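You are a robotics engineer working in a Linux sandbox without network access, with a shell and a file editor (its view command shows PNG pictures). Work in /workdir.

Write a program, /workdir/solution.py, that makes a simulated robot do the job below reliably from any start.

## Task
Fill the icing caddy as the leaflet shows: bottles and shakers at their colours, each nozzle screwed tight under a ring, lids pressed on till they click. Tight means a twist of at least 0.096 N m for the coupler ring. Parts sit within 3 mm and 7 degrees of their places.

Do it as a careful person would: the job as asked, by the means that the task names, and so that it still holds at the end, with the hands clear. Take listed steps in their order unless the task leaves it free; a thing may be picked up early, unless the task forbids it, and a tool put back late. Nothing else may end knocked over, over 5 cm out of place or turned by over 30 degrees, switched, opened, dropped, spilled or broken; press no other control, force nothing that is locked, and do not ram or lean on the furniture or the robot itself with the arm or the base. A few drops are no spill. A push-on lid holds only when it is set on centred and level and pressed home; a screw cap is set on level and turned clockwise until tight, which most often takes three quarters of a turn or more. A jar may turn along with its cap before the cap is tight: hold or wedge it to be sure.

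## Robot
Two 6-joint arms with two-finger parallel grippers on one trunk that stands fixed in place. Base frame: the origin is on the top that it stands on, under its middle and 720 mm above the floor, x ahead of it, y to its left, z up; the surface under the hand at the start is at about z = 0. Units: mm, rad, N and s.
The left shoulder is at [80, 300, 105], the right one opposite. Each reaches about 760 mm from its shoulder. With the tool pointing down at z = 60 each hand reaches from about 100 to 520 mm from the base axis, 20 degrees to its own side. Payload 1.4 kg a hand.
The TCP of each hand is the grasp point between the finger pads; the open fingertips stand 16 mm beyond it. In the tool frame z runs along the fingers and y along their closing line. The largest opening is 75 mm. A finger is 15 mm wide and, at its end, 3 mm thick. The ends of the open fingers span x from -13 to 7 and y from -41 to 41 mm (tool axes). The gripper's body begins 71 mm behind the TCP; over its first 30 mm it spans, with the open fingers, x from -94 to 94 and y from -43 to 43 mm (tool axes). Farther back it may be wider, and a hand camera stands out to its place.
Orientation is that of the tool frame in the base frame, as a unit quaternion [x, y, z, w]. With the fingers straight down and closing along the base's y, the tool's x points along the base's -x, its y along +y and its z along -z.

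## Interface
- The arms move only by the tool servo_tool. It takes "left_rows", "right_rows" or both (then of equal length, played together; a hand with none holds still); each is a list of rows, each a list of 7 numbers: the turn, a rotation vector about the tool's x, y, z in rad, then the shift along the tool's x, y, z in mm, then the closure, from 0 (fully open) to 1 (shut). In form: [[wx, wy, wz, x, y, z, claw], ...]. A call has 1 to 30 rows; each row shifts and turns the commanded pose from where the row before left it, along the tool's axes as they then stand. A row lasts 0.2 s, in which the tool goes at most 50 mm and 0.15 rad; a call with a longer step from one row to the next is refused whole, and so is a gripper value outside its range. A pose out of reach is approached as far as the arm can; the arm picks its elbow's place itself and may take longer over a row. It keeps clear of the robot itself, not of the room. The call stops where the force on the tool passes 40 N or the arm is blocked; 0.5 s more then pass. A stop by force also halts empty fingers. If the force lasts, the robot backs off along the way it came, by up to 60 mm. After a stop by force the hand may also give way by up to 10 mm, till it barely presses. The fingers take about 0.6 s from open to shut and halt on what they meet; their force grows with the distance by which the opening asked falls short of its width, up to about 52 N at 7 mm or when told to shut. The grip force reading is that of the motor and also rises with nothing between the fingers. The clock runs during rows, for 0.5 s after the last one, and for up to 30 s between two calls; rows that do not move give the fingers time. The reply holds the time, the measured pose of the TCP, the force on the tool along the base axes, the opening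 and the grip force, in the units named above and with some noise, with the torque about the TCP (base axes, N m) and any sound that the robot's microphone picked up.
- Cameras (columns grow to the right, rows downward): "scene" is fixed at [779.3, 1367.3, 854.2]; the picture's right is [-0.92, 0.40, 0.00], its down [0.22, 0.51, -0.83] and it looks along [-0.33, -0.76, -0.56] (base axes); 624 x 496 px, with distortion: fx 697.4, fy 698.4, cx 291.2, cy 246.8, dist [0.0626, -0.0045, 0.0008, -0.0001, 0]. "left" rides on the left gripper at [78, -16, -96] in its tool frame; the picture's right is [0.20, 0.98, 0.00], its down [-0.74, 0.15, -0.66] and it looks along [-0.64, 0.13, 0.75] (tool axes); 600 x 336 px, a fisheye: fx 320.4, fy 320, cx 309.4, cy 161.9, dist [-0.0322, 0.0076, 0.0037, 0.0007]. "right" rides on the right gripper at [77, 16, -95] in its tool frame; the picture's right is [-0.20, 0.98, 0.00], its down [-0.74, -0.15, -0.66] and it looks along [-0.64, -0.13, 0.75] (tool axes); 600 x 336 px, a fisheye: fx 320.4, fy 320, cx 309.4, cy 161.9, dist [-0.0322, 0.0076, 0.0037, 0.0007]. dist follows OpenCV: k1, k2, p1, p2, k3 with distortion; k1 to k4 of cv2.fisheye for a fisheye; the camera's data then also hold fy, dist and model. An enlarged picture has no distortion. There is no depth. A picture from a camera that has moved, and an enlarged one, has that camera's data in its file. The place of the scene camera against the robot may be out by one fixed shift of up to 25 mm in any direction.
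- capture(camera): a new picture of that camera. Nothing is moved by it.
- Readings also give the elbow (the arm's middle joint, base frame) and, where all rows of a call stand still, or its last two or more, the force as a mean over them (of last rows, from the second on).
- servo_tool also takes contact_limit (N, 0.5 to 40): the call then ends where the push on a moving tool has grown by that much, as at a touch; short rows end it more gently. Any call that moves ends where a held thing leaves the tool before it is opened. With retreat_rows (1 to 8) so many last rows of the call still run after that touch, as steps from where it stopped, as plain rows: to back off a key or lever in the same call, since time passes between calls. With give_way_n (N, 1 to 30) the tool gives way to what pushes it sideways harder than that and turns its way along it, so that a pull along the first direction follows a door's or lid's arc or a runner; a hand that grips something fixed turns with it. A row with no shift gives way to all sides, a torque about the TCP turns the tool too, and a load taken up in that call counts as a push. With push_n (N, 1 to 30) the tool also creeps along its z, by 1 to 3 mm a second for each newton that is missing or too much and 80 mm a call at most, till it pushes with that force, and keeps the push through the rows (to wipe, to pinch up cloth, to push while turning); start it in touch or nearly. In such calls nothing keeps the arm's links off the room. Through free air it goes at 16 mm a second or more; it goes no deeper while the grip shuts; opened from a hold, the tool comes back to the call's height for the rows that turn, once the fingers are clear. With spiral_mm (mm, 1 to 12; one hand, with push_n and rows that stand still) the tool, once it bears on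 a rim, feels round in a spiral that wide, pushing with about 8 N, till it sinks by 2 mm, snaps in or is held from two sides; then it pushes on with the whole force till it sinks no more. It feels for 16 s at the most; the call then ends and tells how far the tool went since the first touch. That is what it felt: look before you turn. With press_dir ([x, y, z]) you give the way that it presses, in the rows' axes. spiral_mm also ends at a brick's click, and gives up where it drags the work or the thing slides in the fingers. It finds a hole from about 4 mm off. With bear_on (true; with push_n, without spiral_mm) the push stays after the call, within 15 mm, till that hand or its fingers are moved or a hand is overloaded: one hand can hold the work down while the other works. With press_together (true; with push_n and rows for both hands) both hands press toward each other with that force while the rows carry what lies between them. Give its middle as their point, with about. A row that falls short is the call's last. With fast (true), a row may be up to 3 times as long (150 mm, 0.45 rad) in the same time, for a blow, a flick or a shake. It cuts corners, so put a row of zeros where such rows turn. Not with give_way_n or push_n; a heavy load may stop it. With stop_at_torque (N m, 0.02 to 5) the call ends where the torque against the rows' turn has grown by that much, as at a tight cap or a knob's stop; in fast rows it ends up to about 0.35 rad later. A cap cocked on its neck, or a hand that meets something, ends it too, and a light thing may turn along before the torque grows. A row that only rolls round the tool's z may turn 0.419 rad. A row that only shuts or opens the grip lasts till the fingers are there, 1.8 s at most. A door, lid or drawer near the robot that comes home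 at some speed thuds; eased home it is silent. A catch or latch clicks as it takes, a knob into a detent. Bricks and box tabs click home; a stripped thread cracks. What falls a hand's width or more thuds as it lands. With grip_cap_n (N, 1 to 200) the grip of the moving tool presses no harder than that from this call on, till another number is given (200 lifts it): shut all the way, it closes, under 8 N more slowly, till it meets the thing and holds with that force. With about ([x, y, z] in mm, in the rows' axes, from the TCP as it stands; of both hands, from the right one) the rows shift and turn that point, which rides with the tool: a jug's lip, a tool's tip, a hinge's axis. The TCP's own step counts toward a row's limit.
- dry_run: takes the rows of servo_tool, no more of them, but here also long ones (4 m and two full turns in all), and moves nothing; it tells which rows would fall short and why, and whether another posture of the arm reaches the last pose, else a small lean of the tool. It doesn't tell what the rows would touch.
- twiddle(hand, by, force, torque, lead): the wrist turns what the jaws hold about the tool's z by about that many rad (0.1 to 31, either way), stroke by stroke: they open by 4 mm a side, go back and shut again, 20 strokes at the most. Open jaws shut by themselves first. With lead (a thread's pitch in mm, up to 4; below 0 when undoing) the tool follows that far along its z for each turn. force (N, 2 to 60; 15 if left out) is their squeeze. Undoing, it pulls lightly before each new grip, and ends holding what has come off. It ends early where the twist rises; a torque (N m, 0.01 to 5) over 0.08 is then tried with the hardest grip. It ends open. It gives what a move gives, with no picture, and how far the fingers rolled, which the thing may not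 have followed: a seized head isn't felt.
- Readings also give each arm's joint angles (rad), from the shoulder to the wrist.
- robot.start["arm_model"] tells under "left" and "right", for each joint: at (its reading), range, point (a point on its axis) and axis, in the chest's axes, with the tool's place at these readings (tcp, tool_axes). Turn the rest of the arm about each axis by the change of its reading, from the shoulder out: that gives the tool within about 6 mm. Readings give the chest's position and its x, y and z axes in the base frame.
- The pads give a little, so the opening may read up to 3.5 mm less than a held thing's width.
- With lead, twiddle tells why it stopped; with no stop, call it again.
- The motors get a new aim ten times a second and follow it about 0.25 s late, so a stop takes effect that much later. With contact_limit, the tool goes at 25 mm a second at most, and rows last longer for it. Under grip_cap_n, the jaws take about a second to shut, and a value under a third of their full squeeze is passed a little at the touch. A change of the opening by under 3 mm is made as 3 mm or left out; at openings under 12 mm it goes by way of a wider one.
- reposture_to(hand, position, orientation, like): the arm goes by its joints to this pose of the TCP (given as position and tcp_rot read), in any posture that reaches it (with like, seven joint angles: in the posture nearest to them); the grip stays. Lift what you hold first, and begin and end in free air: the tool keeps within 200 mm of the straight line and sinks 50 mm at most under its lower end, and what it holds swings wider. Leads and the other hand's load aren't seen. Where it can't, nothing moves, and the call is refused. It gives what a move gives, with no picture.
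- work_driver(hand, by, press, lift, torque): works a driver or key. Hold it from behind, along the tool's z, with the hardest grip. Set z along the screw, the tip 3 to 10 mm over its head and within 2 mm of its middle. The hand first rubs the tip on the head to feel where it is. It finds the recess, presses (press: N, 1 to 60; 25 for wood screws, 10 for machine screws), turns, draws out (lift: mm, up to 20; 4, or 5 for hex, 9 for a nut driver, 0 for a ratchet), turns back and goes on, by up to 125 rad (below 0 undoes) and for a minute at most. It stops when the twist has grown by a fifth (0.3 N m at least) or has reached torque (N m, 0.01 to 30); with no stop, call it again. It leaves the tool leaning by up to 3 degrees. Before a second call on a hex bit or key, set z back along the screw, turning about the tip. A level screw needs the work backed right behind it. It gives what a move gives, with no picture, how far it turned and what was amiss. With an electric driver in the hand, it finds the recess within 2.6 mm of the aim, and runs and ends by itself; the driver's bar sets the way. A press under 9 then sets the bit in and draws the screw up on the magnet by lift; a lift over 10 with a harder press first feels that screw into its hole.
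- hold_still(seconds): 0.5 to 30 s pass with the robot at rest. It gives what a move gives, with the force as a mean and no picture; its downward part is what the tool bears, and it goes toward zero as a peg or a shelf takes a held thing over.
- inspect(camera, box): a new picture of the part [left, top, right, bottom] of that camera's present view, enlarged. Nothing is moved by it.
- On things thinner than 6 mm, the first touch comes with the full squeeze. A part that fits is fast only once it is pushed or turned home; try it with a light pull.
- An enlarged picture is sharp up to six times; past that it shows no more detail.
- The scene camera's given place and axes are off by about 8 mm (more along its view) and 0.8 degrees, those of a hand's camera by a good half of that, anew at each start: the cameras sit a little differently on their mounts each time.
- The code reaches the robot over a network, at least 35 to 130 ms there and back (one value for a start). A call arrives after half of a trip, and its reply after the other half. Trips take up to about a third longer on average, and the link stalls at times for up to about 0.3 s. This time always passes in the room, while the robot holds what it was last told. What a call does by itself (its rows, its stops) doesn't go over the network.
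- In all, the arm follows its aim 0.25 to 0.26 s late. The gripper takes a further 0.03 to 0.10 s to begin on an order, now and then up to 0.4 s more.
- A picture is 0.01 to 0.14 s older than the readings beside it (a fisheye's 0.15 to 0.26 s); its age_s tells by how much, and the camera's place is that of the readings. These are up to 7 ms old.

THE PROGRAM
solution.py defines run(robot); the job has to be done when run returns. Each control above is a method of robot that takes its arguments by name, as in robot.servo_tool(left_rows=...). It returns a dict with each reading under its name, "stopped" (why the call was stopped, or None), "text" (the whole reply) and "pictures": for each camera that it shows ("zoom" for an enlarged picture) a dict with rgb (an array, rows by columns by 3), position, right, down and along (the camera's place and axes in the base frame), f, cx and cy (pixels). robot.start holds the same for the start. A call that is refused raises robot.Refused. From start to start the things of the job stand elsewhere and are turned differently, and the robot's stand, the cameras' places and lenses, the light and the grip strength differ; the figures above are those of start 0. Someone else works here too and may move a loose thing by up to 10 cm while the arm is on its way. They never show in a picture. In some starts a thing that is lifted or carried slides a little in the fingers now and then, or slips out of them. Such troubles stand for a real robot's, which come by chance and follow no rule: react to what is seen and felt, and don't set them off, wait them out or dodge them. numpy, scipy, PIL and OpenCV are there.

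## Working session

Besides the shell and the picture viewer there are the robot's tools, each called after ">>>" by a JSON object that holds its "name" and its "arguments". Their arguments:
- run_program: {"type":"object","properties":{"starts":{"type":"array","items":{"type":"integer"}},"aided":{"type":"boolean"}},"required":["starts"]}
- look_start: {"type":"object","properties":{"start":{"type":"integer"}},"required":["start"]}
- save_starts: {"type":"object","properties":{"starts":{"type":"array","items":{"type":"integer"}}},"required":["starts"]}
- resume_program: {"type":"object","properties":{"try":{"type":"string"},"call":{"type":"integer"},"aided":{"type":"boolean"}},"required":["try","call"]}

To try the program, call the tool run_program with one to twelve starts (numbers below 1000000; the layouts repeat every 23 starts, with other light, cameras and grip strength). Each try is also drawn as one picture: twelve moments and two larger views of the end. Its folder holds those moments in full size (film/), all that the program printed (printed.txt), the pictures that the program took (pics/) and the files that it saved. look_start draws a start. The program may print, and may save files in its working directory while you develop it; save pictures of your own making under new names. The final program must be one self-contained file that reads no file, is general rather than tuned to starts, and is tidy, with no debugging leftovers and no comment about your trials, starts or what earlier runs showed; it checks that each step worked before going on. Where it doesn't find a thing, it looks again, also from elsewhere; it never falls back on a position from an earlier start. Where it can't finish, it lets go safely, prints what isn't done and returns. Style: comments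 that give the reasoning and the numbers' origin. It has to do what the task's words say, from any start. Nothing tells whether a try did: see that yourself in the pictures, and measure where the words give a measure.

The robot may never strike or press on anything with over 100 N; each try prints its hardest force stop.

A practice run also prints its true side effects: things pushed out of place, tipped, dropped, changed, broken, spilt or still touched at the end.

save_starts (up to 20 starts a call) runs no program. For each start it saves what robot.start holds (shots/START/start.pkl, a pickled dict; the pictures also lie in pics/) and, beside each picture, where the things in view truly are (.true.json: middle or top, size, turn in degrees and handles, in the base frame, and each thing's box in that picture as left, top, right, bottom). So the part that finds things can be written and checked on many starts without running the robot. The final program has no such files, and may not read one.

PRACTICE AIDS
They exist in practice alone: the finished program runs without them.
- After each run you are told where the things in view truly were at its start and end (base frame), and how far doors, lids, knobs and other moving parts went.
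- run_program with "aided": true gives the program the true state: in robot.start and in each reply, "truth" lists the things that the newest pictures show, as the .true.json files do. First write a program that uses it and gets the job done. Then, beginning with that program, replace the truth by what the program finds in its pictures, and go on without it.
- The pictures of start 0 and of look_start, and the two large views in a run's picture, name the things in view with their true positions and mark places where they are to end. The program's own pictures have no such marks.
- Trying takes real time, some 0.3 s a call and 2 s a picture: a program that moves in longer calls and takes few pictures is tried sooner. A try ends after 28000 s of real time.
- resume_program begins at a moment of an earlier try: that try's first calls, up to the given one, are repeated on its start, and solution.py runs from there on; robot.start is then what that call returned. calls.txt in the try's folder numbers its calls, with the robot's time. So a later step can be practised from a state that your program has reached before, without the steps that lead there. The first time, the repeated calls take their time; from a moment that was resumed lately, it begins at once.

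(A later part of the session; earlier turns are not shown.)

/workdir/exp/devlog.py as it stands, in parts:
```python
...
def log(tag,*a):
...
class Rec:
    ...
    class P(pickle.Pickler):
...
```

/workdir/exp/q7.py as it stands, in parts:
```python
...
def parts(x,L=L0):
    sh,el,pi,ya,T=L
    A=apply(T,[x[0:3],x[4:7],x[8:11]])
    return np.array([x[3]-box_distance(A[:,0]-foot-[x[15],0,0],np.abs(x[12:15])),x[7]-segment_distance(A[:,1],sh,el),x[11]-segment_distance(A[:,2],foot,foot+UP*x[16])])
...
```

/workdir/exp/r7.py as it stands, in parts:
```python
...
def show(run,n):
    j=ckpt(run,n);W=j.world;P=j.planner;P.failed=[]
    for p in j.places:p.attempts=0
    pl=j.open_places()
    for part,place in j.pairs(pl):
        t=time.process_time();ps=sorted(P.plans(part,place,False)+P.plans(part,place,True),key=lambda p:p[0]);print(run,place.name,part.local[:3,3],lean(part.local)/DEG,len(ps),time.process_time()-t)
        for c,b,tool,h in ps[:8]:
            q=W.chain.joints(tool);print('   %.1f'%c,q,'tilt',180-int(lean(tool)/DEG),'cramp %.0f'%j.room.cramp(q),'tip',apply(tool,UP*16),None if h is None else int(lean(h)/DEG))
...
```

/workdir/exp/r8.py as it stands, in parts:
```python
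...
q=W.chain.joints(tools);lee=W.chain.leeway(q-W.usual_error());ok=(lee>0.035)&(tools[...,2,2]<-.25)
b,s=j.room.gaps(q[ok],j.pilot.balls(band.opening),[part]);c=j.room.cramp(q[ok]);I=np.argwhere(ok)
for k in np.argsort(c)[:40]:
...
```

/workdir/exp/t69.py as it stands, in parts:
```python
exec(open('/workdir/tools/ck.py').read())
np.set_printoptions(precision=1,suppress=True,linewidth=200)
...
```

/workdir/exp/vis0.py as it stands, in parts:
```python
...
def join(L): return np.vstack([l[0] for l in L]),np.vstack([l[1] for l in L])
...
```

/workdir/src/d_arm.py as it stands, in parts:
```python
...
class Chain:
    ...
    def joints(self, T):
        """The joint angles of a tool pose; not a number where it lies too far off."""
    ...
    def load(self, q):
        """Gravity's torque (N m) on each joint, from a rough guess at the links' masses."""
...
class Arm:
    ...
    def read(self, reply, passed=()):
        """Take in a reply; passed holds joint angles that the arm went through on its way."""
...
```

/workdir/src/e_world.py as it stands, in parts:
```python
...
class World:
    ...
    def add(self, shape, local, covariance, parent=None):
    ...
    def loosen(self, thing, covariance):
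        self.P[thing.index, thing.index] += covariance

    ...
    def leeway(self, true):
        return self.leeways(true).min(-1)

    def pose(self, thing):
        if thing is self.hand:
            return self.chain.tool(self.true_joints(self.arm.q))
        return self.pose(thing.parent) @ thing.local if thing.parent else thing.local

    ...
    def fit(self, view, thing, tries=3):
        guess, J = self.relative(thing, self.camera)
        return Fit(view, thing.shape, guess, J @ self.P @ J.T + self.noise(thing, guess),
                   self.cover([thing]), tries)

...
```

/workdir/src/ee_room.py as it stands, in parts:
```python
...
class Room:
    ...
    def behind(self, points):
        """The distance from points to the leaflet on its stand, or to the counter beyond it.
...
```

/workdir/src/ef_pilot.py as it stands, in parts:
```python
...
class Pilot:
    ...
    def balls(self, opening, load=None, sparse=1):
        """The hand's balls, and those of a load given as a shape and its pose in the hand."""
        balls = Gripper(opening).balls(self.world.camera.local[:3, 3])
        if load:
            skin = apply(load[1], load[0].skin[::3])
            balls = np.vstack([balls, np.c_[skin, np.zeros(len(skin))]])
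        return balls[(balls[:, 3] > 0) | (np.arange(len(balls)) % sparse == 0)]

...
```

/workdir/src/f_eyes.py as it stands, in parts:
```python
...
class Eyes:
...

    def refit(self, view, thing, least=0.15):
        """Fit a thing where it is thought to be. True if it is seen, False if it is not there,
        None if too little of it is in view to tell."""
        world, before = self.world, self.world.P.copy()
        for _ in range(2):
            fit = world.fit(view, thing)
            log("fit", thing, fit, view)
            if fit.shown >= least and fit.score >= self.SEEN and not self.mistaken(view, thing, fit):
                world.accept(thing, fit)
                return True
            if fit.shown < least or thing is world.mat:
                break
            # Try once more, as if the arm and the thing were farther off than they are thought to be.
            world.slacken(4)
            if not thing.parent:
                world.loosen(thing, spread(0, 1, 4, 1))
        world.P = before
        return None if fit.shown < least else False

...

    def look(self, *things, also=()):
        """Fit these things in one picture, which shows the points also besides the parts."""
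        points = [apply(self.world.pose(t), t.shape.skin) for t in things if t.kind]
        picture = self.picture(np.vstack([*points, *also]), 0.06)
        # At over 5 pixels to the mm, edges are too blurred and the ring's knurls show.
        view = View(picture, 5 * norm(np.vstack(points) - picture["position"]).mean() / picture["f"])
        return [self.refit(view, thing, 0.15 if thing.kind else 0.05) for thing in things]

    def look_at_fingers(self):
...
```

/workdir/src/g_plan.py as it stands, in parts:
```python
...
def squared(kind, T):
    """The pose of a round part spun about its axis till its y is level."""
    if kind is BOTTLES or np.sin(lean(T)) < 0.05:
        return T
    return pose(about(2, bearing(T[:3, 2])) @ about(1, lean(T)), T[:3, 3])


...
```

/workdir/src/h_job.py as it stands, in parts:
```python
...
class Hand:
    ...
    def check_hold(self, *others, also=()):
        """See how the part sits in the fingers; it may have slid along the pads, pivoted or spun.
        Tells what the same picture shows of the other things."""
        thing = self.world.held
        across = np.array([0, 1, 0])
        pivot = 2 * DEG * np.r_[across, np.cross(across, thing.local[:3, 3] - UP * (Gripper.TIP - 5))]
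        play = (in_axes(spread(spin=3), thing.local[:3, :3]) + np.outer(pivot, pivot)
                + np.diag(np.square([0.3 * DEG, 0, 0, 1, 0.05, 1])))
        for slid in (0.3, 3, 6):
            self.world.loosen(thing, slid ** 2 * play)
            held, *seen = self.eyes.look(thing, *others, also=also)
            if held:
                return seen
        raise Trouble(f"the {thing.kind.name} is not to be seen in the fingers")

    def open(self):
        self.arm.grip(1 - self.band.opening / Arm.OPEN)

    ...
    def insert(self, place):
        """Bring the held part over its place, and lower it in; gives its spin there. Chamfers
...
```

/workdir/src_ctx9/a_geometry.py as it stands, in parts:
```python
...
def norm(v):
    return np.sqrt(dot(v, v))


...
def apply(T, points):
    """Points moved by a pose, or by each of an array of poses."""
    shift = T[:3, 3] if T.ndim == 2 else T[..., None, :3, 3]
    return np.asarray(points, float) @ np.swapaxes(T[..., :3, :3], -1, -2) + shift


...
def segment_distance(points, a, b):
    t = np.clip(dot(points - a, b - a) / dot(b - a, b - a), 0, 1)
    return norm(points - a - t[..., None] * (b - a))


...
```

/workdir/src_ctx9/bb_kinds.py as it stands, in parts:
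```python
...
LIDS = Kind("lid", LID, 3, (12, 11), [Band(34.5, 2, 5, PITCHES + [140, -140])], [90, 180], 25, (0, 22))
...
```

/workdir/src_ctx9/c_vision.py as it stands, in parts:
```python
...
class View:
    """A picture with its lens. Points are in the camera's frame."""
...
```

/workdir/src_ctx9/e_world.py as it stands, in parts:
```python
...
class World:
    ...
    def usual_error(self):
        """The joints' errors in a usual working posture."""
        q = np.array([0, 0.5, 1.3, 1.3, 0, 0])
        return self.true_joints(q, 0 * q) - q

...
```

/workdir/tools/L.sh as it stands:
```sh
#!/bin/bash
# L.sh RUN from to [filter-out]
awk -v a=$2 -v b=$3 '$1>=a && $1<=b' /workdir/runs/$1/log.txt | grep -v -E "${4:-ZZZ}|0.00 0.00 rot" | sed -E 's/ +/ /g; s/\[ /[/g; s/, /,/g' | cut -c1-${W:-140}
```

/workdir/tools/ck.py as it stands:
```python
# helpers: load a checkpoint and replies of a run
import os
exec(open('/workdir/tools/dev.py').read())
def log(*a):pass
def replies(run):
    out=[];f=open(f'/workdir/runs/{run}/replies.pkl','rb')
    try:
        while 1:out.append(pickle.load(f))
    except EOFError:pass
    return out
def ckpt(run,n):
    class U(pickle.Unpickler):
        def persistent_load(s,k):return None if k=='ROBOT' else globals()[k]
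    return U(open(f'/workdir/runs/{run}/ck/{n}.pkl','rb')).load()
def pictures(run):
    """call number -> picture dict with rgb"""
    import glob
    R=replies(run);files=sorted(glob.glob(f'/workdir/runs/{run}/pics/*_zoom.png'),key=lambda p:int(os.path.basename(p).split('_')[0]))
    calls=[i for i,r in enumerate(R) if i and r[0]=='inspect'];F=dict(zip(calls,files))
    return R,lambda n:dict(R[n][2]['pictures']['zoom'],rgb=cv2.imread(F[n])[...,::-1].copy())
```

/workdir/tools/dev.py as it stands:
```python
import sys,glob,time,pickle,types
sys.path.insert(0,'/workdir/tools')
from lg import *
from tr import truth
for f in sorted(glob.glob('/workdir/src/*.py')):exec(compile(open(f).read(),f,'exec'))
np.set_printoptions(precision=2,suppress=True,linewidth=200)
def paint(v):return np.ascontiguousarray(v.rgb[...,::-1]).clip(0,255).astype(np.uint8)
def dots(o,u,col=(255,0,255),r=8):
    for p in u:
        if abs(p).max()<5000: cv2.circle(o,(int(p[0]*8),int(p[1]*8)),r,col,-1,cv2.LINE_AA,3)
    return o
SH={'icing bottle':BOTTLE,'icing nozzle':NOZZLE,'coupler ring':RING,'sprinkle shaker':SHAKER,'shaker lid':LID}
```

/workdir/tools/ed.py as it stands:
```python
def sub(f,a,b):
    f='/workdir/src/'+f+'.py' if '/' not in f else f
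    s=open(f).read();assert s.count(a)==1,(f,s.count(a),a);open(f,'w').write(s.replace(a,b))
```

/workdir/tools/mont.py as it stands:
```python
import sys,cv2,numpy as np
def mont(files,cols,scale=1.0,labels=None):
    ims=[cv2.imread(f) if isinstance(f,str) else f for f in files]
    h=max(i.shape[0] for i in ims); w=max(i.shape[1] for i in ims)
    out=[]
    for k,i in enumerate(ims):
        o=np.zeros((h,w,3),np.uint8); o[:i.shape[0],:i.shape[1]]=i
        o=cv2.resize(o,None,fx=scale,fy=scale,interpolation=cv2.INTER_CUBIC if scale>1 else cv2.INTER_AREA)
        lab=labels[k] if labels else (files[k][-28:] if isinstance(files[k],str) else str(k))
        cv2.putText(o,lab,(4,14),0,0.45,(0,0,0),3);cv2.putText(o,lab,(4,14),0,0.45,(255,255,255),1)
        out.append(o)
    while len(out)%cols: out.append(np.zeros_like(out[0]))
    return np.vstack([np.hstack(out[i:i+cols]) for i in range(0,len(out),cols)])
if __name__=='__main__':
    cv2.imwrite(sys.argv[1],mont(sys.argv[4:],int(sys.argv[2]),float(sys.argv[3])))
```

```bash
cd /workdir && W=170 tools/L.sh 033_start57 385 425 | head -70; ls runs/033_start57/fits | awk -F_ '$1>=393 && $1<=403'
```

```text
386 move [4. -3. -1. -1. 3. 4.] t 618.7 F [0.3,-0.2,-1.9] M [0.03,-0.03,0.0] open 32.1 gf 0.0 
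387 fit bottle 0.77 0.40 rot [-0.2 0. -0. ] xyz [0.3 0.1 0.6]
387 fit nozzle 0.64 1.00 rot [0.3 -0.1 -0.1] xyz [0.5 -0.5 -0.1]
387 placed [True,True] rot [0.4 -0.1 -165. ] xyz [0. -0.5 -0.4]
387 CHECKPOINT 387
387 PLAN ring of the pink bottle 2.8 at [197.9 34. 6. ] lean 0 w 34.1 q [-1.09,0.14,2.06,0.81,0.21,1.0] tilt 14 halt None
387 route 9 17.25
388 move [-1. 1. 3. -3. -3. -5.] t 624.5 F [1.2,-1.6,1.1] M [0.06,0.01,0.01] open 46.1 gf 0.0 
389 fit ring 0.62 1.00 rot [-0. 0. 0.2] xyz [0.1 0.6 0.4]
390 move [0. -3. 1. 3. 0. 2.] t 626.5 F [0.3,-0.1,1.8] M [0.04,0.0,0.05] open 46.1 gf 0.2 
391 move [1. -1. 0. 1. -2. -1.] t 628.5 F [1.2,0.4,0.4] M [0.03,-0.02,-0.04] open 46.1 gf 0.1 
392 fit ring 0.55 1.00 rot [0.1 0.2 -0.2] xyz [-0.4 -0.5 0. ]
392 pickmiss rot [-0. -0.1 0. ] xyz [0.3 0.1 0.4]
393 grip t 630.3 F [-0.3,0.7,4.7] M [-0.02,0.0,0.0] open 32.2 gf 22.3 
394 move [-1. -2. 8. -2. 0. 2.] t 632.3 F [0.2,0.5,-1.5] M [-0.03,0.0,0.03] open 32.2 gf 21.9 
395 fit ring 0.43 0.88 rot [-0. 0. 0.1] xyz [-0.1 0.3 0.2]
395 route 16 21.65
396 move [-3. 2. 6. -4. 2. -3.] t 639.0 F [3.4,-1.5,0.9] M [0.01,0.01,-0.01] open 32.2 gf 21.9 
397 fit ring 0.34 0.88 rot [-0.1 0. 0. ] xyz [0.1 -1.3 0.7]
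397 fit ring 0.34 0.88 rot [-0.1 0. 0. ] xyz [0.1 -1.3 0.7]
397 fit bottle 0.56 0.45 rot [-0.1 -0.2 0.1] xyz [0.2 0.2 0.4]
397 fit nozzle 0.57 0.66 rot [-0.1 -0. -0. ] xyz [0. 0.2 -0.4]
398 fit ring 0.36 0.88 rot [-0.2 -0.4 0.4] xyz [0.1 -1.3 0.8]
398 fit ring 0.36 0.88 rot [-0.2 -0.4 0.4] xyz [0.1 -1.3 0.8]
398 fit bottle 0.57 0.45 rot [-0. -0.2 0. ] xyz [-0. -0.1 0.2]
398 fit nozzle 0.58 0.67 rot [-0.1 0. 0. ] xyz [-0. 0.1 -0.4]
399 fit ring 0.36 0.88 rot [0. -4.1 3.2] xyz [0.2 -1.3 0.7]
399 fit ring 0.36 0.88 rot [0. -4.1 3.2] xyz [0.2 -1.3 0.7]
399 fit bottle 0.62 0.45 rot [-0.1 -0.2 -0. ] xyz [-0. -0. 0.2]
399 fit nozzle 0.58 0.66 rot [-0.1 -0. -0. ] xyz [0.1 0.1 -0.3]
399 TROUBLE the ring is not to be seen in the fingers
400 move [-4. 12. -30. 15. -0. -0.] t 643.6 F [-0.6,0.4,-1.1] M [0.01,-0.07,-0.03] open 32.2 gf 21.9 
400 route 12 22.0
401 move [-1. 4. -6. 3. -4. 3.] t 647.2 F [1.7,0.6,0.2] M [-0.01,0.02,-0.02] open 32.2 gf 21.6 
402 fit ring 0.51 0.89 rot [0.2 -7.8 5.6] xyz [0.1 -1.2 0.6]
403 move [-1. -4. 3. -3. 1. -1.] t 650.4 F [0.3,-0.2,1.1] M [0.0,0.06,-0.03] open 32.2 gf 21.7 
404 move [-1. -12. 6. -4. 3. 2.] t 652.8 F [0.4,-0.5,1.1] M [0.02,0.01,-0.01] open 32.2 gf 22.0 
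404 down [437.4 371.4 5.9] 0
407 move [-1. 6. 6. -11. -0. 1.] t 657.3 F [0.0,0.0,-1.8] M [0.0,-0.01,-0.01] open 46.2 gf 0.1 
408 fit ring 0.62 1.00 rot [0. -1.4 1.1] xyz [0.1 1.1 0.2]
408 route 17 33.58
409 move [-1. -7. -2. -2. -14. -1.] t 661.2 F [0.5,-0.2,-0.8] M [0.06,-0.06,-0.02] open 0.0 gf 26.7 
410 fit Caddy 0.73 0.74 rot [-0.1 -0. 0.1] xyz [0.3 0.2 0.4]
410 fit bottle 0.48 0.38 rot [0.1 0.1 0. ] xyz [0.2 0.1 1.4]
410 fit bottle 0.88 0.31 rot [0.1 0. 0. ] xyz [0.7 -0.2 1.1]
410 fit bottle 0.71 0.42 rot [-0. 0. 0.1] xyz [0. 0. 0.]
410 fit bottle 0.80 0.25 rot [-0. 0.2 -0.1] xyz [0.1 0. 0.1]
410 fit nozzle 0.56 0.90 rot [-0.1 -0.2 0. ] xyz [0.1 0.1 1.1]
410 fit nozzle 0.55 1.00 rot [-0. -0.4 -0. ] xyz [-0.4 0.2 -1.1]
410 fit nozzle 0.47 1.00 rot [0.2 0. -0.2] xyz [-0.4 -0.1 -0.9]
410 fit nozzle 0.37 0.62 rot [-0.1 -0.2 0.1] xyz [-0.6 0.3 -0.8]
410 fit nozzle 0.37 0.62 rot [-0.1 -0.3 0. ] xyz [-1. 0.6 -1.4]
410 route 8 119.39
411 move [-5. -2. 1. -0. 8. -2.] t 664.2 F [-2.9,0.5,-1.0] M [-0.02,0.04,0.04] open 0.0 gf 26.4 
412 fit bottle 0.82 0.36 rot [-0.1 0. -0. ] xyz [1.3 -0.1 2.2]
412 fit nozzle 0.66 1.00 rot [-0.2 -0.4 0. ] xyz [-0.5 0.1 -1.5]
412 CHECKPOINT 412
412 PLAN ring of the pink bottle 2.5 at [437.7 371.8 6. ] lean 0 w 34.1 q [0.19,0.42,1.7,0.78,0.01,0.03] tilt 14 halt None
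412 route 20 17.24
413 move [3. 11. -4. 4. 4. 2.] t 668.8 F [-0.1,0.0,0.4] M [-0.02,0.02,0.01] open 46.3 gf 0.0 
414 fit ring 0.62 1.00 rot [0.2 -0. 0.1] xyz [-0.9 -0.6 0.2]
415 move [-1. -2. 2. 1. -2. -2.] t 670.8 F [-0.2,-0.3,-0.1] M [0.01,0.0,-0.03] open 46.3 gf 0.1 
416 move [-1. -8. -3. 2. 3. 1.] t 672.9 F [-0.4,-0.5,0.7] M [0.01,0.06,-0.01] open 46.3 gf 0.0 
417 fit ring 0.64 1.00 rot [0.2 -0. 0. ] xyz [-0.1 -0.6 0. ]
417 pickmiss rot [0. -0.5 -0.1] xyz [1. 0.2 3.6]
418 move [-0. -3. -4. 3. -2. -6.] t 675.7 F [0.2,-0.4,0.5] M [0.03,0.06,0.0] open 46.3 gf 0.1 
419 fit ring 0.63 1.00 rot [0.1 0.1 -0. ] xyz [-0.3 -0.2 -0.2]
419 pickmiss rot [0. -0.2 0.3] xyz [0.5 0.2 1.9]
420 grip t 677.5 F [0.4,-0.3,3.4] M [0.05,0.04,0.03] open 32.8 gf 22.8 
421 move [-1. 3. 7. -6. -0. 1.] t 679.5 F [0.0,-0.2,-1.0] M [-0.01,-0.03,0.01] open 32.8 gf 22.9 
395_ring_118.jpg
397_bottle_121.jpg
397_nozzle_122.jpg
397_ring_119.jpg
397_ring_120.jpg
398_bottle_125.jpg
398_nozzle_126.jpg
398_ring_123.jpg
398_ring_124.jpg
399_bottle_129.jpg
399_nozzle_130.jpg
399_ring_127.jpg
399_ring_128.jpg
402_ring_131.jpg
```

```bash
cd /workdir && R=runs/033_start57/fits; F58=$(ls runs/033_start58/fits/58[3-5]_ring* | head -1); python3 tools/mont.py /tmp/m.png 2 0.9 $R/395_ring_118.jpg $R/397_ring_119.jpg $R/402_ring_131.jpg $F58; grep "fit ring" runs/033_start58/log.txt | awk '$1>=578 && $1<=590' | cut -c1-90
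```

```text
578   fit ring 0.57 1.00 rot [ 0.   0.2 -0.1] xyz [-0.9  0.2  0.4]
581   fit ring 0.45 0.88 rot [ 0.2  0.  -0. ] xyz [0.  0.3 0.4]
583   fit ring 0.37 0.88 rot [0.  0.1 0.2] xyz [0.1 0.  0. ]
583   fit ring 0.37 0.88 rot [0.  0.1 0.2] xyz [0.1 0.  0. ]
584   fit ring 0.39 0.88 rot [ 0.1 -0.1  0.2] xyz [0.1 0.  0. ]
584   fit ring 0.39 0.88 rot [ 0.1 -0.1  0.2] xyz [0.1 0.  0. ]
585   fit ring 0.40 0.88 rot [ 0.   0.9 -0.4] xyz [0.1 0.  0. ]
585   fit ring 0.40 0.88 rot [ 0.   0.9 -0.4] xyz [0.1 0.  0. ]
588   fit ring 0.49 0.89 rot [-0.4  4.5 -3.2] xyz [0.1 0.  0.1]
```

View /tmp/m.png

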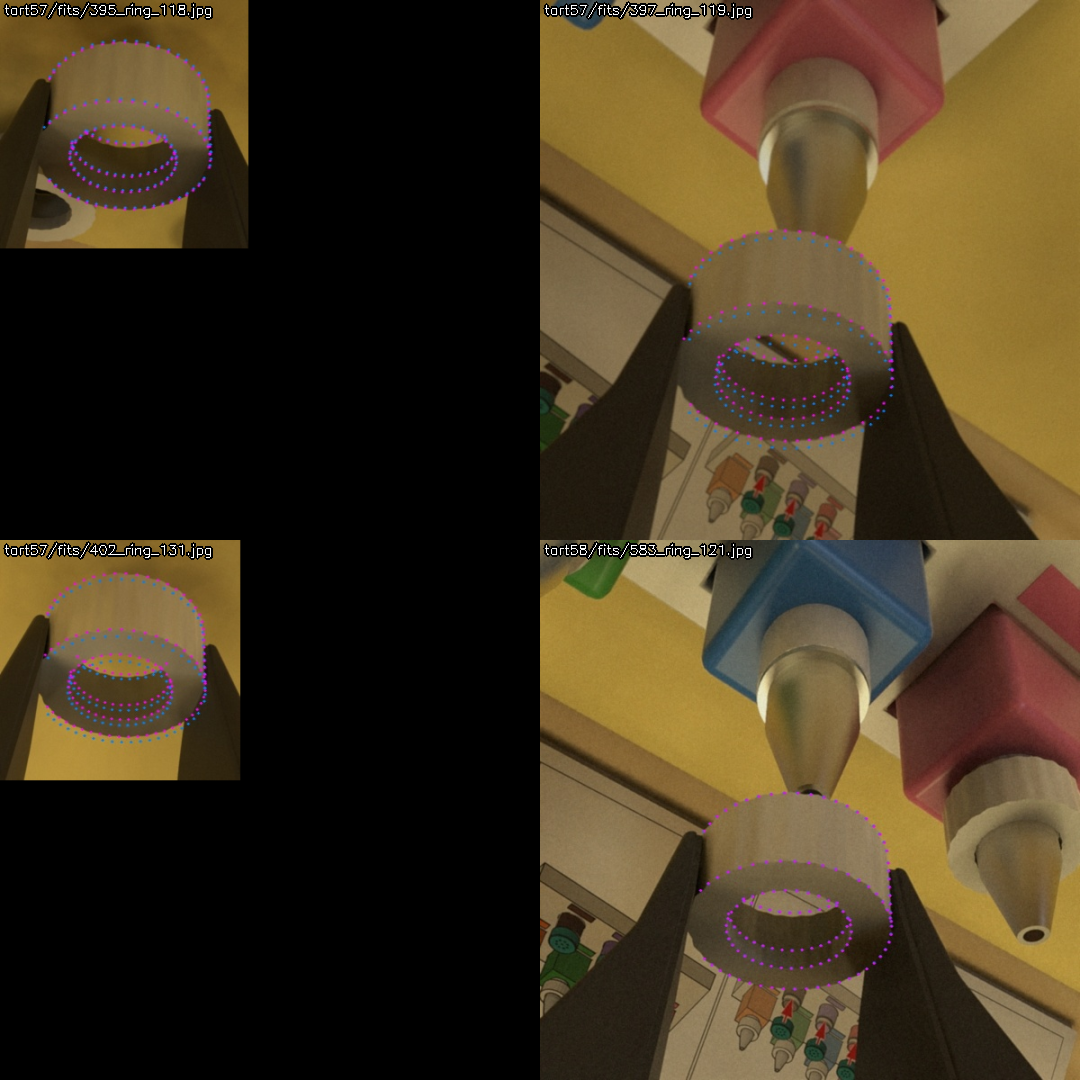

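```bash
cd /workdir && W=150 tools/L.sh 033_start57 90 102 | head -40; grep -h TROUBLE runs/033_start57/log.txt runs/033_start61/log.txt runs/033_start64/log.txt; ls runs/033_start57/fits | awk -F_ '$1>=96 && $1<=100' | tr '\n' ' '
```

```text
90 fit bottle 0.53 1.00 rot [-0.1 0.2 0.2] xyz [2.3 0.3 -0.6]
90 pickmiss rot [-0.6 0.4 0.1] xyz [0.7 -3. -1.7]
91 move [1. 2. 2. -4. 6. -1.] t 124.2 F [4.3,0.5,0.3] M [0.02,0.0,0.04] open 51.5 gf 0.1 
92 fit bottle 0.56 1.00 rot [0.1 -0. -0. ] xyz [-0.4 -0.1 -0.8]
92 pickmiss rot [-0.3 -0.2 -0.1] xyz [1.5 -0.4 -1.6]
93 grip t 125.9 F [0.5,-1.0,0.6] M [0.06,-0.02,0.02] open 39.8 gf 22.4 
94 move [-0. -23. 21. -8. 0. -1.] t 128.9 F [-3.7,-1.7,-3.0] M [0.0,-0.08,0.0] open 39.8 gf 22.5 
95 fit bottle 0.48 0.96 rot [-0.3 -0.3 0.2] xyz [0.1 0.1 0.1]
96 route 10 15.3
97 move [-3. 7. 1. -2. -5. -1.] t 134.0 F [3.6,-0.7,0.1] M [0.01,0.03,-0.03] open 39.3 gf 55.6 
98 fit bottle 0.40 0.96 rot [0.1 0.5 -0.3] xyz [0. -0.2 -0.4]
98 fit bottle 0.40 0.96 rot [0.1 0.5 -0.3] xyz [0. -0.2 -0.4]
98 fit Caddy 0.62 0.09 rot [-0.2 -0. -0.1] xyz [0.6 0.8 0.5]
99 fit bottle 0.40 0.96 rot [0.2 0.7 -0.4] xyz [0.1 -0.2 -0.4]
99 fit bottle 0.40 0.96 rot [0.2 0.7 -0.4] xyz [0.1 -0.2 -0.4]
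99 fit Caddy 0.62 0.09 rot [-0. -0.1 -0.1] xyz [0. 0. -0.1]
100 fit bottle 0.40 0.96 rot [0.4 -0.3 0.1] xyz [-0.1 -0.3 -0.1]
100 fit bottle 0.40 0.96 rot [0.4 -0.3 0.1] xyz [-0.1 -0.3 -0.1]
100 fit Caddy 0.64 0.09 rot [-0. -0.1 -0. ] xyz [0.1 0.1 -0.1]
100 TROUBLE the bottle is not to be seen in the fingers
101 move [1. -2. -10. 13. 4. 2.] t 137.5 F [-3.6,1.5,-2.6] M [0.0,0.0,0.0] open 39.3 gf 55.0 
101 route 8 21.3
102 move [1. -6. -1. -9. 6. 7.] t 142.2 F [-2.8,-0.3,-1.2] M [-0.03,0.03,-0.01] open 39.3 gf 54.7 
100 TROUBLE the bottle is not to be seen in the fingers
251 TROUBLE a bottle slipped out of the fingers
399 TROUBLE the ring is not to be seen in the fingers
426 TROUBLE the ring is not to be seen in the fingers
449 TROUBLE the ring is not to be seen in the fingers
472 TROUBLE the ring is not to be seen in the fingers
752 TROUBLE no lid is to be found within reach
758 TROUBLE no lid is to be found within reach
134 TROUBLE a bottle slipped out of the fingers
376 TROUBLE a bottle is no longer where it was
573 TROUBLE no bottle is to be found within reach
764 TROUBLE no bottle is to be found within reach
1322 TROUBLE the place of the red shaker is not as it should be
1344 TROUBLE the place of the red shaker is not as it should be
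098_Caddy_26.jpg 098_bottle_24.jpg 098_bottle_25.jpg 099_Caddy_29.jpg 099_bottle_27.jpg 099_bottle_28.jpg 100_Caddy_32.jpg 100_bottle_30.jpg 100_bottle_31.jpg 
```

```bash
cd /workdir && cat > exp/t80.py <<'EOF'
import re,glob,collections,numpy as np
H=collections.defaultdict(list);low=[]
for f in sorted(glob.glob('/workdir/runs/03[23]_*/log.txt')):
    L=open(f).read().split('\n');began=False;seen=set()
    per=collections.Counter(l.split()[0] for l in L if '  fit ' in l and not l.split()[3]=='0.00')
    for l in L:
        if 'CHECKPOINT' in l:began=True
        m=re.match(r'(\d+)\s+fit (\w+) ([\d.-]+) ([\d.]+) rot .* xyz \[(.*)\]',l)
        if m and began and float(m[4])>.15 and m[2]!='Board':
            n,k,s=m[1],m[2],float(m[3]);d=np.linalg.norm([float(x) for x in m[5].split()])
            if per[n]<=5:
                H[k].append(s)
                if s<.4 and (n,k) not in seen:seen.add((n,k));low.append((f.split('/')[-2][4:],n,k,s,float(m[4]),round(d,1)))
for k,v in H.items():print(k,np.histogram(v,[-1,.1,.2,.25,.3,.35,.4,.45,.5,.6,.7,1])[0])
by=collections.defaultdict(list)
for r,n,k,s,sh,d in low:by[r].append(f'{n}{k[:2]} {s:.2f}/{sh:.1f}/{d}')
for r,v in by.items():print(r,len(v),'; '.join(v[:14]))
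EOF
python3 exp/t80.py
```

```text
bottle [   7   25    8   10    2    4   12   23  162  600 1500]
Caddy [  0   0   1   0   2   2   1   1 141 198 106]
shaker [  8   5   0   0   2   0   3   6  34 165 353]
nozzle [  8   0   4   5   5   7   5  14 107 403 272]
ring [  0   6   0   2  20  22  24  86 821 317  21]
lid [  0   2   0   0   2   0   0   0   1   4 293]
start16 10 117bo 0.13/1.0/0.4; 118bo 0.37/1.0/12.0; 121bo 0.33/1.0/12.1; 122bo 0.29/1.0/12.1; 163bo 0.10/1.0/0.8; 710bo 0.21/0.3/3.6; 811ri 0.13/0.9/0.3; 898sh 0.32/0.9/2.1; 1048li 0.32/0.9/0.2; 1049li 0.17/0.9/3.4
start17 9 209bo 0.11/1.0/0.8; 210bo 0.19/0.9/13.9; 213bo 0.26/0.9/10.7; 214bo 0.27/0.9/10.7; 238bo 0.09/1.0/0.6; 239bo 0.21/0.9/14.0; 242bo 0.24/0.9/11.3; 243bo 0.26/1.0/12.9; 249bo 0.15/0.9/10.6
start19 2 144no 0.02/1.0/8.5; 145no 0.02/1.0/8.5
start2 5 226no 0.04/1.0/3.9; 227no 0.04/1.0/2.7; 266no 0.37/0.8/1.2; 267no 0.39/0.8/1.0; 309no 0.25/0.6/0.5
start49 3 775sh 0.14/0.9/7.0; 776sh 0.13/0.9/6.5; 941sh 0.14/0.2/2.5
start51 1 442bo 0.25/0.2/2.9
start54 1 69bo 0.16/0.8/2.8
start55 2 792sh 0.04/0.8/4.2; 793sh 0.04/0.8/4.3
start57 15 176bo 0.37/0.8/2.2; 257no 0.37/1.0/2.0; 294bo 0.14/1.0/0.9; 397ri 0.34/0.9/1.5; 398ri 0.36/0.9/1.5; 399ri 0.36/0.9/1.5; 424ri 0.29/0.9/0.1; 425ri 0.32/0.9/0.2; 426ri 0.31/0.9/0.2; 447ri 0.32/0.9/0.1; 448ri 0.31/0.9/0.1; 449ri 0.33/0.9/0.1; 470ri 0.33/0.9/0.1; 471ri 0.31/0.9/0.1
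start58 16 52bo 0.10/1.0/7.3; 54bo 0.12/1.0/8.3; 76bo 0.20/0.7/5.1; 80bo 0.17/0.8/9.0; 90Ca 0.22/0.8/18.3; 340ri 0.38/0.9/0.1; 583ri 0.37/0.9/0.1; 584ri 0.39/0.9/0.1; 606ri 0.17/0.9/0.5; 607ri 0.36/0.9/1.1; 629ri 0.35/0.9/0.2; 630ri 0.38/0.9/0.2; 631ri 0.36/0.9/0.1; 652ri 0.34/0.9/0.1
start59 4 66bo 0.06/0.9/6.5; 67bo 0.07/0.9/6.3; 156bo 0.15/0.8/2.2; 256bo 0.09/0.8/7.2
start60 4 193bo 0.21/0.9/5.3; 195bo 0.12/1.0/4.7; 274bo 0.10/0.7/3.9; 308bo 0.14/0.7/6.9
start64 11 143no 0.25/1.0/0.3; 231no 0.32/1.0/0.5; 375bo 0.14/0.8/9.0; 376bo 0.10/0.8/8.5; 406no 0.24/1.0/0.2; 506no 0.32/1.0/0.8; 590no 0.30/1.0/0.1; 629no 0.21/1.0/0.1; 849ri 0.15/0.9/0.8; 1322Ca 0.31/0.2/1.0; 1344Ca 0.35/0.2/0.7
start67 2 892sh 0.02/1.0/4.2; 893sh 0.03/1.0/5.4
```

```bash
cd /workdir && W=120 tools/L.sh 032_start16 113 125 "Caddy|route" | uniq | head -32; ls runs/032_start16/fits | awk -F_ '$1>=117 && $1<=122' | tr '\n' ' ';  ls runs/032_start17/fits | awk -F_ '$1>=209 && $1<=215' | tr '\n' ' '
```

```text
113 fit bottle 0.66 0.96 rot [0.2 0.3 -0.2] xyz [0. -0.2 -0.4]
113 hover rot [0.2 0.5 0.4] xyz [-1.8 1.7 22.5]
114 move [-1. -10. 2. 3. -2. 0.] t 158.9 F [0.1,-0.4,-0.6] M [-0.01,0.0,0.07] open 39.8 gf 26.2 
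115 fit bottle 0.60 0.96 rot [0.1 -0.3 0.2] xyz [-0. -0. -0.]
115 hover rot [-0. -0.2 -0.3] xyz [-0.7 0.2 30.1]
116 move [-0. -27. -32. 10. 11. -11.] t 162.6 F [-1.0,-1.6,10.3] M [0.22,0.19,0.01] open 39.8 gf 26.1 
117 fit bottle 0.13 0.96 rot [0.6 1. -0.5] xyz [-0.1 0.2 -0.3]
118 fit bottle 0.37 0.97 rot [13.1 2.3 1.7] xyz [2.1 -4.1 -11.1]
118 TROUBLE the bottle is not to be seen in the fingers
119 move [0. 2. 12. -4. 3. 3.] t 165.4 F [-1.6,0.7,-2.3] M [0.0,-0.04,0.01] open 39.8 gf 25.9 
120 move [-2. -2. -0. 6. -3. -1.] t 170.8 F [0.0,-0.4,-0.4] M [0.01,-0.01,-0.05] open 39.8 gf 26.1 
121 fit bottle 0.33 0.97 rot [13. 2.4 1.5] xyz [2.1 -4. -11.2]
122 fit bottle 0.29 0.97 rot [13. 2.5 1.5] xyz [2.1 -4. -11.2]
123 move [-1. 2. -11. 2. 1. 2.] t 174.2 F [2.8,-0.1,-0.2] M [-0.02,0.01,0.05] open 39.8 gf 26.9 
124 move [-2. 7. -21. 12. 0. -2.] t 177.3 F [2.7,1.2,0.7] M [0.01,-0.01,-0.03] open 39.8 gf 26.3 
124 down [541. 371.8 5.8] 0
117_bottle_34.jpg 117_bottle_35.jpg 118_bottle_36.jpg 118_bottle_37.jpg 121_bottle_38.jpg 121_bottle_39.jpg 122_bottle_40.jpg 122_bottle_41.jpg 209_bottle_61.jpg 209_bottle_62.jpg 210_bottle_63.jpg 210_bottle_64.jpg 213_bottle_65.jpg 213_bottle_66.jpg 214_bottle_67.jpg 214_bottle_68.jpg 
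```

```bash
cd /workdir && cat > /tmp/e2.py <<'EOF'
import sys;sys.path.insert(0,'/workdir/tools')
from ed import sub
sub('f_eyes','''    def refit(self, view, thing, least=0.15):
        """Fit a thing where it is thought to be. True if it is seen, False if it is not there,
        None if too little of it is in view to tell."""
        world, before = self.world, self.world.P.copy()
''','''    def refit(self, view, thing, least=0.15, enough=None):
        """Fit a thing where it is thought to be. True if it is seen, False if it is not there,
        None if less than the least share of it is in view. A part that sits on another has so
        little room that a faint fit is enough."""
        world, before = self.world, self.world.P.copy()
        enough = enough or (self.FAINT if thing.parent else self.SEEN)
''')
sub('f_eyes','''fit.score >= self.SEEN and not''','''fit.score >= enough and not''')
sub('f_eyes','''            if fit.shown < least or thing is world.mat:
''','''            if fit.shown < least or thing in (world.mat, world.held):
''')
sub('f_eyes','''    def look(self, *things, also=()):
        """Fit these things in one picture, which shows the points also besides the parts."""
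        points = [apply(self.world.pose(t), t.shape.skin) for t in things if t.kind]
        picture = self.picture(np.vstack([*points, *also]), 0.06)
        # At over 5 pixels to the mm, edges are too blurred and the ring's knurls show.
        view = View(picture, 5 * norm(np.vstack(points) - picture["position"]).mean() / picture["f"])
        return [self.refit(view, thing, 0.15 if thing.kind else 0.05) for thing in things]
''','''    def close_view(self, things, also):
        """A view of the parts among these things, and of some points besides."""
        points = [apply(self.world.pose(t), t.shape.skin) for t in things if t.kind]
        picture = self.picture(np.vstack([*points, *also]), 0.06)
        # At over 5 pixels to the mm, edges are too blurred and the ring's knurls show.
        return View(picture, 5 * norm(np.vstack(points) - picture["position"]).mean() / picture["f"])

    def look(self, *things, also=(), view=None):
        """Fit these things in one picture, and tell of each whether it is seen."""
        view = view or self.close_view(things, also)
        return [self.refit(view, thing, 0.15 if thing.kind else 0.05) for thing in things]
''')
sub('h_job','''        Tells what the same picture shows of the other things."""
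        thing = self.world.held
''','''        Tells what the same picture shows of the other things. The opening shows that the part is
        there, so after the widest search the best fit is taken even if it is poor."""
        thing, eyes = self.world.held, self.eyes
''')
sub('h_job','''        for slid in (0.3, 3, 6):
            self.world.loosen(thing, slid ** 2 * play)
            held, *seen = self.eyes.look(thing, *others, also=also)
            if held:
                return seen
''','''        view = eyes.close_view([thing, *others], also)
        for slid, enough in ((0.3, eyes.SEEN), (3, eyes.FAINT), (6, 0.22)):
            self.world.loosen(thing, slid ** 2 * play)
            if eyes.refit(view, thing, enough=enough):
                return eyes.look(*others, view=view)
''')
EOF
python3 /tmp/e2.py; grep -E "found|cpu|PLAN lid|TROUBLE" runs/033_start61/log.txt | cut -c1-110; python3 - <<'EOF'
import json,glob
for f in sorted(glob.glob('/workdir/shots/15/pics/*.true.json')+glob.glob('/workdir/shots/38/pics/*.true.json')):
    print([(t['name'],t['centre']) for t in json.load(open(f))['things'] if 'lid' in t['name']])
EOF
W=110 tools/L.sh 033_start61 690 760 "move|route|  fit" | head -40
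```

```text
9 found bottle [546.8 504.7  49. ] 0 0.85 [52. 81. 26.]
10 found bottle [677.1 431.9  49. ] 0 0.77 [86. 47. 20.]
11 found bottle [616.8 371.1  49. ] 0 0.76 [58. 60. 55.]
12 found bottle [505.6 415.   49. ] 0 0.82 [85. 40. 35.]
13 found shaker [445.6 616.4  26. ] 0 0.68 [83. 50. 26.]
14 found shaker [523.1 577.3  30.6] 0 0.68 [69. 50. 52.]
18 found lid [229.    9.   12.5] 0 0.79 [42. 75. 51.]
19 found nozzle [170.6 222.2  22. ] 0 0.67 [77. 59. 22.]
20 found lid [266.8 -98.2  10. ] 14 0.77 [36. 78. 51.]
21 found lid [167.3 -26.3  12.5] 0 0.88 [48. 73. 49.]
22 found nozzle [223.1 241.2  22. ] 0 0.71 [77. 59. 23.]
23 found ring [165.4  65.9  13.4] 0 0.74 [69. 59. 41.]
24 found ring [111.7  11.5  10.4] 0 0.73 [69. 59. 42.]
25 found nozzle [241.4 279.7  22. ] 0 0.63 [77. 59. 23.]
27 found ring [95.  81.7 13.4] 0 0.70 [69. 59. 42.]
29 found ring [129.9 164.8  13.4] 0 0.71 [70. 59. 39.]
35 found nozzle [360.  382.2  22. ] 0 0.77 [77. 59. 23.]
36 found shaker [318.7 497.2  26. ] 0 0.68 [82. 51. 25.]
37 cpu 13.155170855 {'bottle': 4, 'nozzle': 4, 'ring': 4, 'shaker': 3, 'lid': 3}
701 PLAN lid of the red shaker 2.1 at [166.5 -24.5   6. ] lean 0 w 34.5 q [-1.29, 0.49, 1.63, 1.03, 0.01, 0.31
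724 PLAN lid of the purple shaker 2.1 at [228.8  11.    6. ] lean 0 w 34.5 q [-1.04, 0.47, 1.65, 1.02, 0.01, 0
752 TROUBLE no lid is to be found within reach
758 found lid [266.6 -96.9   9.8] 14 0.82 [37. 78. 51.]
758 TROUBLE no lid is to be found within reach
[('shaker lid', [235.0, 13.0, 13.0])]
[('shaker lid', [235.0, 13.0, 13.0])]
[('shaker lid', [235.0, 13.0, 13.0])]
[('shaker lid', [235.0, 13.0, 13.0])]
[('shaker lid', [235.0, 13.0, 13.0])]
[('shaker lid', [235.0, 13.0, 13.0])]
695 hover rot [-0. 0.2 0.3] xyz [0.8 0.2 25.5]
697 pushed rot [0.1 -0. -0.2] xyz [1.6 0.3 0. ]
701 placed [True,True] rot [-0.2 0.5 35. ] xyz [-1.1 0.3 0.5]
701 CHECKPOINT 701
701 PLAN lid of the red shaker 2.1 at [166.5 -24.5 6. ] lean 0 w 34.5 q [-1.29,0.49,1.63,1.03,0.01,0.31] tilt 
706 pickmiss rot [0. 0.1 0. ] xyz [-0.3 0.1 1. ]
707 grip t 1293.8 F [0.2,-1.6,2.0] M [0.01,-0.04,-0.03] open 33.2 gf 23.1 
715 hover rot [0. -0.2 0.1] xyz [-0.4 -0.1 11.8]
717 pushed rot [0.1 -0.2 -0. ] xyz [-0.4 0.5 -0.3]
718 reply t 1311.9 F [-0.4,0.1,10.7] M [-0.01,0.01,0.01] open 33.0 gf 58.4 
719 reply t 1313.0 F [0.8,-0.7,15.5] M [0.03,0.02,0.02] open 33.0 gf 58.6 
720 reply t 1314.2 F [-0.4,0.0,20.7] M [0.03,-0.02,0.04] open 33.0 gf 58.4 heard: snap
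724 placed [True,None,True] rot [-0.2 0.3 -175. ] xyz [-0. -0.4 0.5]
724 CHECKPOINT 724
724 PLAN lid of the purple shaker 2.1 at [228.8 11. 6. ] lean 0 w 34.5 q [-1.04,0.47,1.65,1.02,0.01,0.0] tilt 
729 pickmiss rot [-0.3 -0.1 -0.2] xyz [1. -0.8 1.8]
730 grip t 1329.4 F [-0.2,0.9,0.6] M [0.01,0.03,-0.02] open 33.7 gf 23.0 
737 hover rot [-0.2 -0.1 -0. ] xyz [-0.8 -1.4 12. ]
739 hover rot [0.5 0.1 0.2] xyz [0.1 1.2 9.8]
741 hover rot [0.1 0.4 0.1] xyz [-1.2 0.3 11.3]
743 hover rot [-0.2 -0. 0. ] xyz [-0.3 -0.7 11.9]
745 pushed rot [-0. 0. 0.1] xyz [0.2 -0.4 -0.6]
746 reply t 1354.9 F [0.2,0.3,10.0] M [0.02,0.04,-0.01] open 33.2 gf 58.4 
747 reply t 1356.1 F [0.7,-0.3,16.2] M [0.02,0.06,-0.03] open 33.2 gf 57.8 
748 reply t 1357.3 F [1.1,0.3,21.0] M [0.03,-0.01,-0.01] open 33.2 gf 57.9 heard: snap
752 placed [True,None,True] rot [-0.1 -0.2 -124.9] xyz [0.3 -0.1 -0.2]
752 CHECKPOINT 752
752 TROUBLE no lid is to be found within reach
755 CHECKPOINT 755
758 guess lid 165 0.71 1.00 [39. 77. 50.]
758 guess lid 14 0.82 1.00 [37. 78. 51.]
758 guess lid 14 0.81 1.00 [37. 78. 51.]
758 guess bottle 3 0.14 0.99 [73. 62. 30.]
758 guess bottle 1 0.14 1.00 [71. 63. 31.]
758 guess ring 13 0.37 0.99 [38. 77. 51.]
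758 guess shaker 3 0.29 0.86 [37. 78. 51.]
758 found lid [266.6 -96.9 9.8] 14 0.82 [37. 78. 51.]
758 guess bottle 3 0.14 1.00 [72. 62. 31.]
758 guess bottle 3 0.15 1.00 [74. 61. 30.]
758 guess shaker 3 0.29 0.84 [37. 78. 51.]
```

View /workdir/runs/033_start61/pics/000_scene.png

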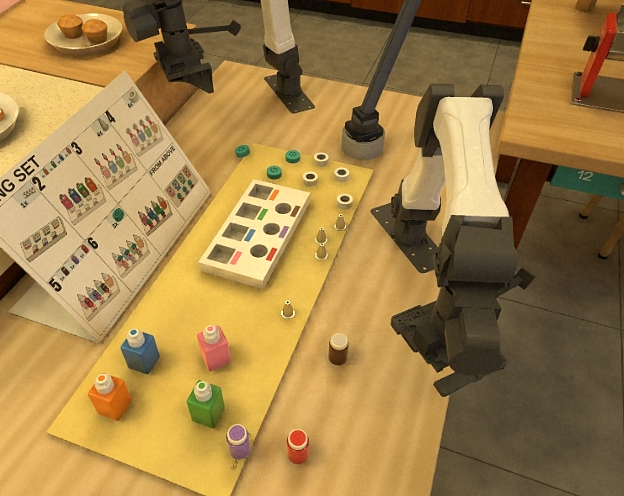

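```bash
cd /workdir && sed -i 's/    b,s=j.room.gaps/    if not ok.any():print(int(band.pitches[pi]\/DEG),"none");continue\n    b,s=j.room.gaps/' exp/t81.py && cat >> exp/t81.py <<'EOF'
print('paper',Room.ALONG[j.room.paper>0][[0,-1]],Room.ALONG[j.room.paper<0][[0,-1]],(j.room.paper!=0).sum())
tools=(squared(LIDS,st)@band.tools)[0];q=W.chain.joints(tools);ok=W.chain.leeway(q-W.usual_error())>.035
pts=apply(tools[ok],j.pilot.balls(band.opening)[:,:3]);r=j.pilot.balls(band.opening)[:,3]
print('behind',(j.room.behind(pts)-r).min(1).round())
for a,b,rad in j.room.rods[5:]:print(a,b,(segment_distance(pts,a,b)-rad-r).min(1).round())
EOF
OPENBLAS_NUM_THREADS=1 python3 exp/t81.py
```

```text
[264.3 -95.7   3.7] 14.654647374445078 [345.7 157.6   3.7]
0 none
-7 none
7 2 1.3 [-47 -61]
-14 7 3.5 [-81 -81 -81 -81 -82 -82 -82]
14 3 1.9 [-66 -43 -44]
-21 9 3.3 [-67 -72 -77 -83 -58 -58 -59 -61 -63]
21 4 1.8 [-68 -39 -26 -42]
0 17 -0.5 [-60 -56 -47 -33 -19 -21 -29 -38 -49 -60 -72 -82 -90 -93 -90 -81 -70]
-7 15 -0.6 [-56 -50 -44 -38 -33 -46 -51 -57 -62 -66 -69 -70 -68 -66 -61]
7 11 -0.5 [-72 -65 -55 -39 -19 -19 -16 -27 -42 -58 -76]
-14 15 -0.6 [-46 -47 -47 -48 -48 -48 -48 -47 -47 -46 -46 -45 -45 -45 -46]
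14 8 -0.5 [-65 -45 -24 -19 -15 -18 -33 -53]
-21 15 -0.6 [-32 -38 -45 -51 -57 -44 -39 -33 -29 -25 -26 -26 -21 -24 -26]
21 8 -0.5 [-80 -56 -29 -18 -15 -17 -22 -45]Traceback (most recent call last):
  File "/workdir/exp/t81.py", line 14, in <module>
    print('paper',Room.ALONG[j.room.paper>0][[0,-1]],Room.ALONG[j.room.paper<0][[0,-1]],(j.room.paper!=0).sum())
                  ~~~~~~~~~~~~~~~~~~~~~~~~~~^^^^^^^^
IndexError: index 0 is out of bounds for axis 0 with size 0
```

```bash
cd /workdir && cat > exp/t82.py <<'EOF'
import os;os.environ['SRC']='src_ctx9'
exec(open('/workdir/tools/ck.py').read())
for run in sorted(glob.glob('/workdir/runs/033_*')):
    n=max(int(os.path.basename(f)[:-4]) for f in glob.glob(run+'/ck/*.pkl'))
    j=ckpt(os.path.basename(run),n);p=j.room.paper
    print(run[-7:],''.join('+' if v>0 else '-' if v<0 else ' ' for v in p[::2]),j.eyes.white.round(2))
EOF
OPENBLAS_NUM_THREADS=1 python3 exp/t82.py; ls runs/033_start61/pics | head -12; W=110 tools/L.sh 033_start61 1 36 "move|guess|found|route" | awk '{print $1}' | uniq | tr '\n' ' '
```

```text
start47             -----------------------------++++++++   +++++++++++++++++++++++++++      ------------------------------       [0.69 0.6  0.41]
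start49     -------------------------------------+++++++++++++++++++++++++++ -+++++++++++++-------------------                    [0.65 0.6  0.46]
start51               ---------------------------++++ ++++++++++++++++++++++++        ++++---------------------------------       [0.66 0.6  0.45]
start54 ---------------------------------------+++++++++++++++++++++++++++  -+++++++++++++--------------------                    [0.69 0.6  0.41]
start55    --------------------------------------++++++++++++++++++++++++++              --------------------------------         [0.68 0.6  0.44]
start57 ---------------------------------+      ++++++++++++++++++++++++++      +++------------------------------------------     [0.68 0.6  0.42]
start58                                             +++++++++++++++++++++++          +++++--------------                          [0.68 0.6  0.42]
start59 ---------------------------------------++++++++++++++++++++++++++ ------+++++++-----------------                          [0.65 0.61 0.45]
start60 ------------------------------         +++++++++++++++++++++++++++       -------------------------------------------      [0.67 0.61 0.43]
start61                                                                                                                           [0.69 0.6  0.42]
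start64     -----------------------------------++++++++++++++++++++++++++++++++++++++++++---------------------------------------- [0.68 0.6  0.42]
start67             --------------------------------+++++++++++++++++++++++    +++++++++++++++----------------------------------  [0.69 0.6  0.42]
000_left.json
000_left.png
000_right.json
000_right.png
000_scene.json
000_scene.png
002_zoom.json
002_zoom.png
005_zoom.json
005_zoom.png
007_zoom.json
007_zoom.png
2 4 6 8 17 34 
```

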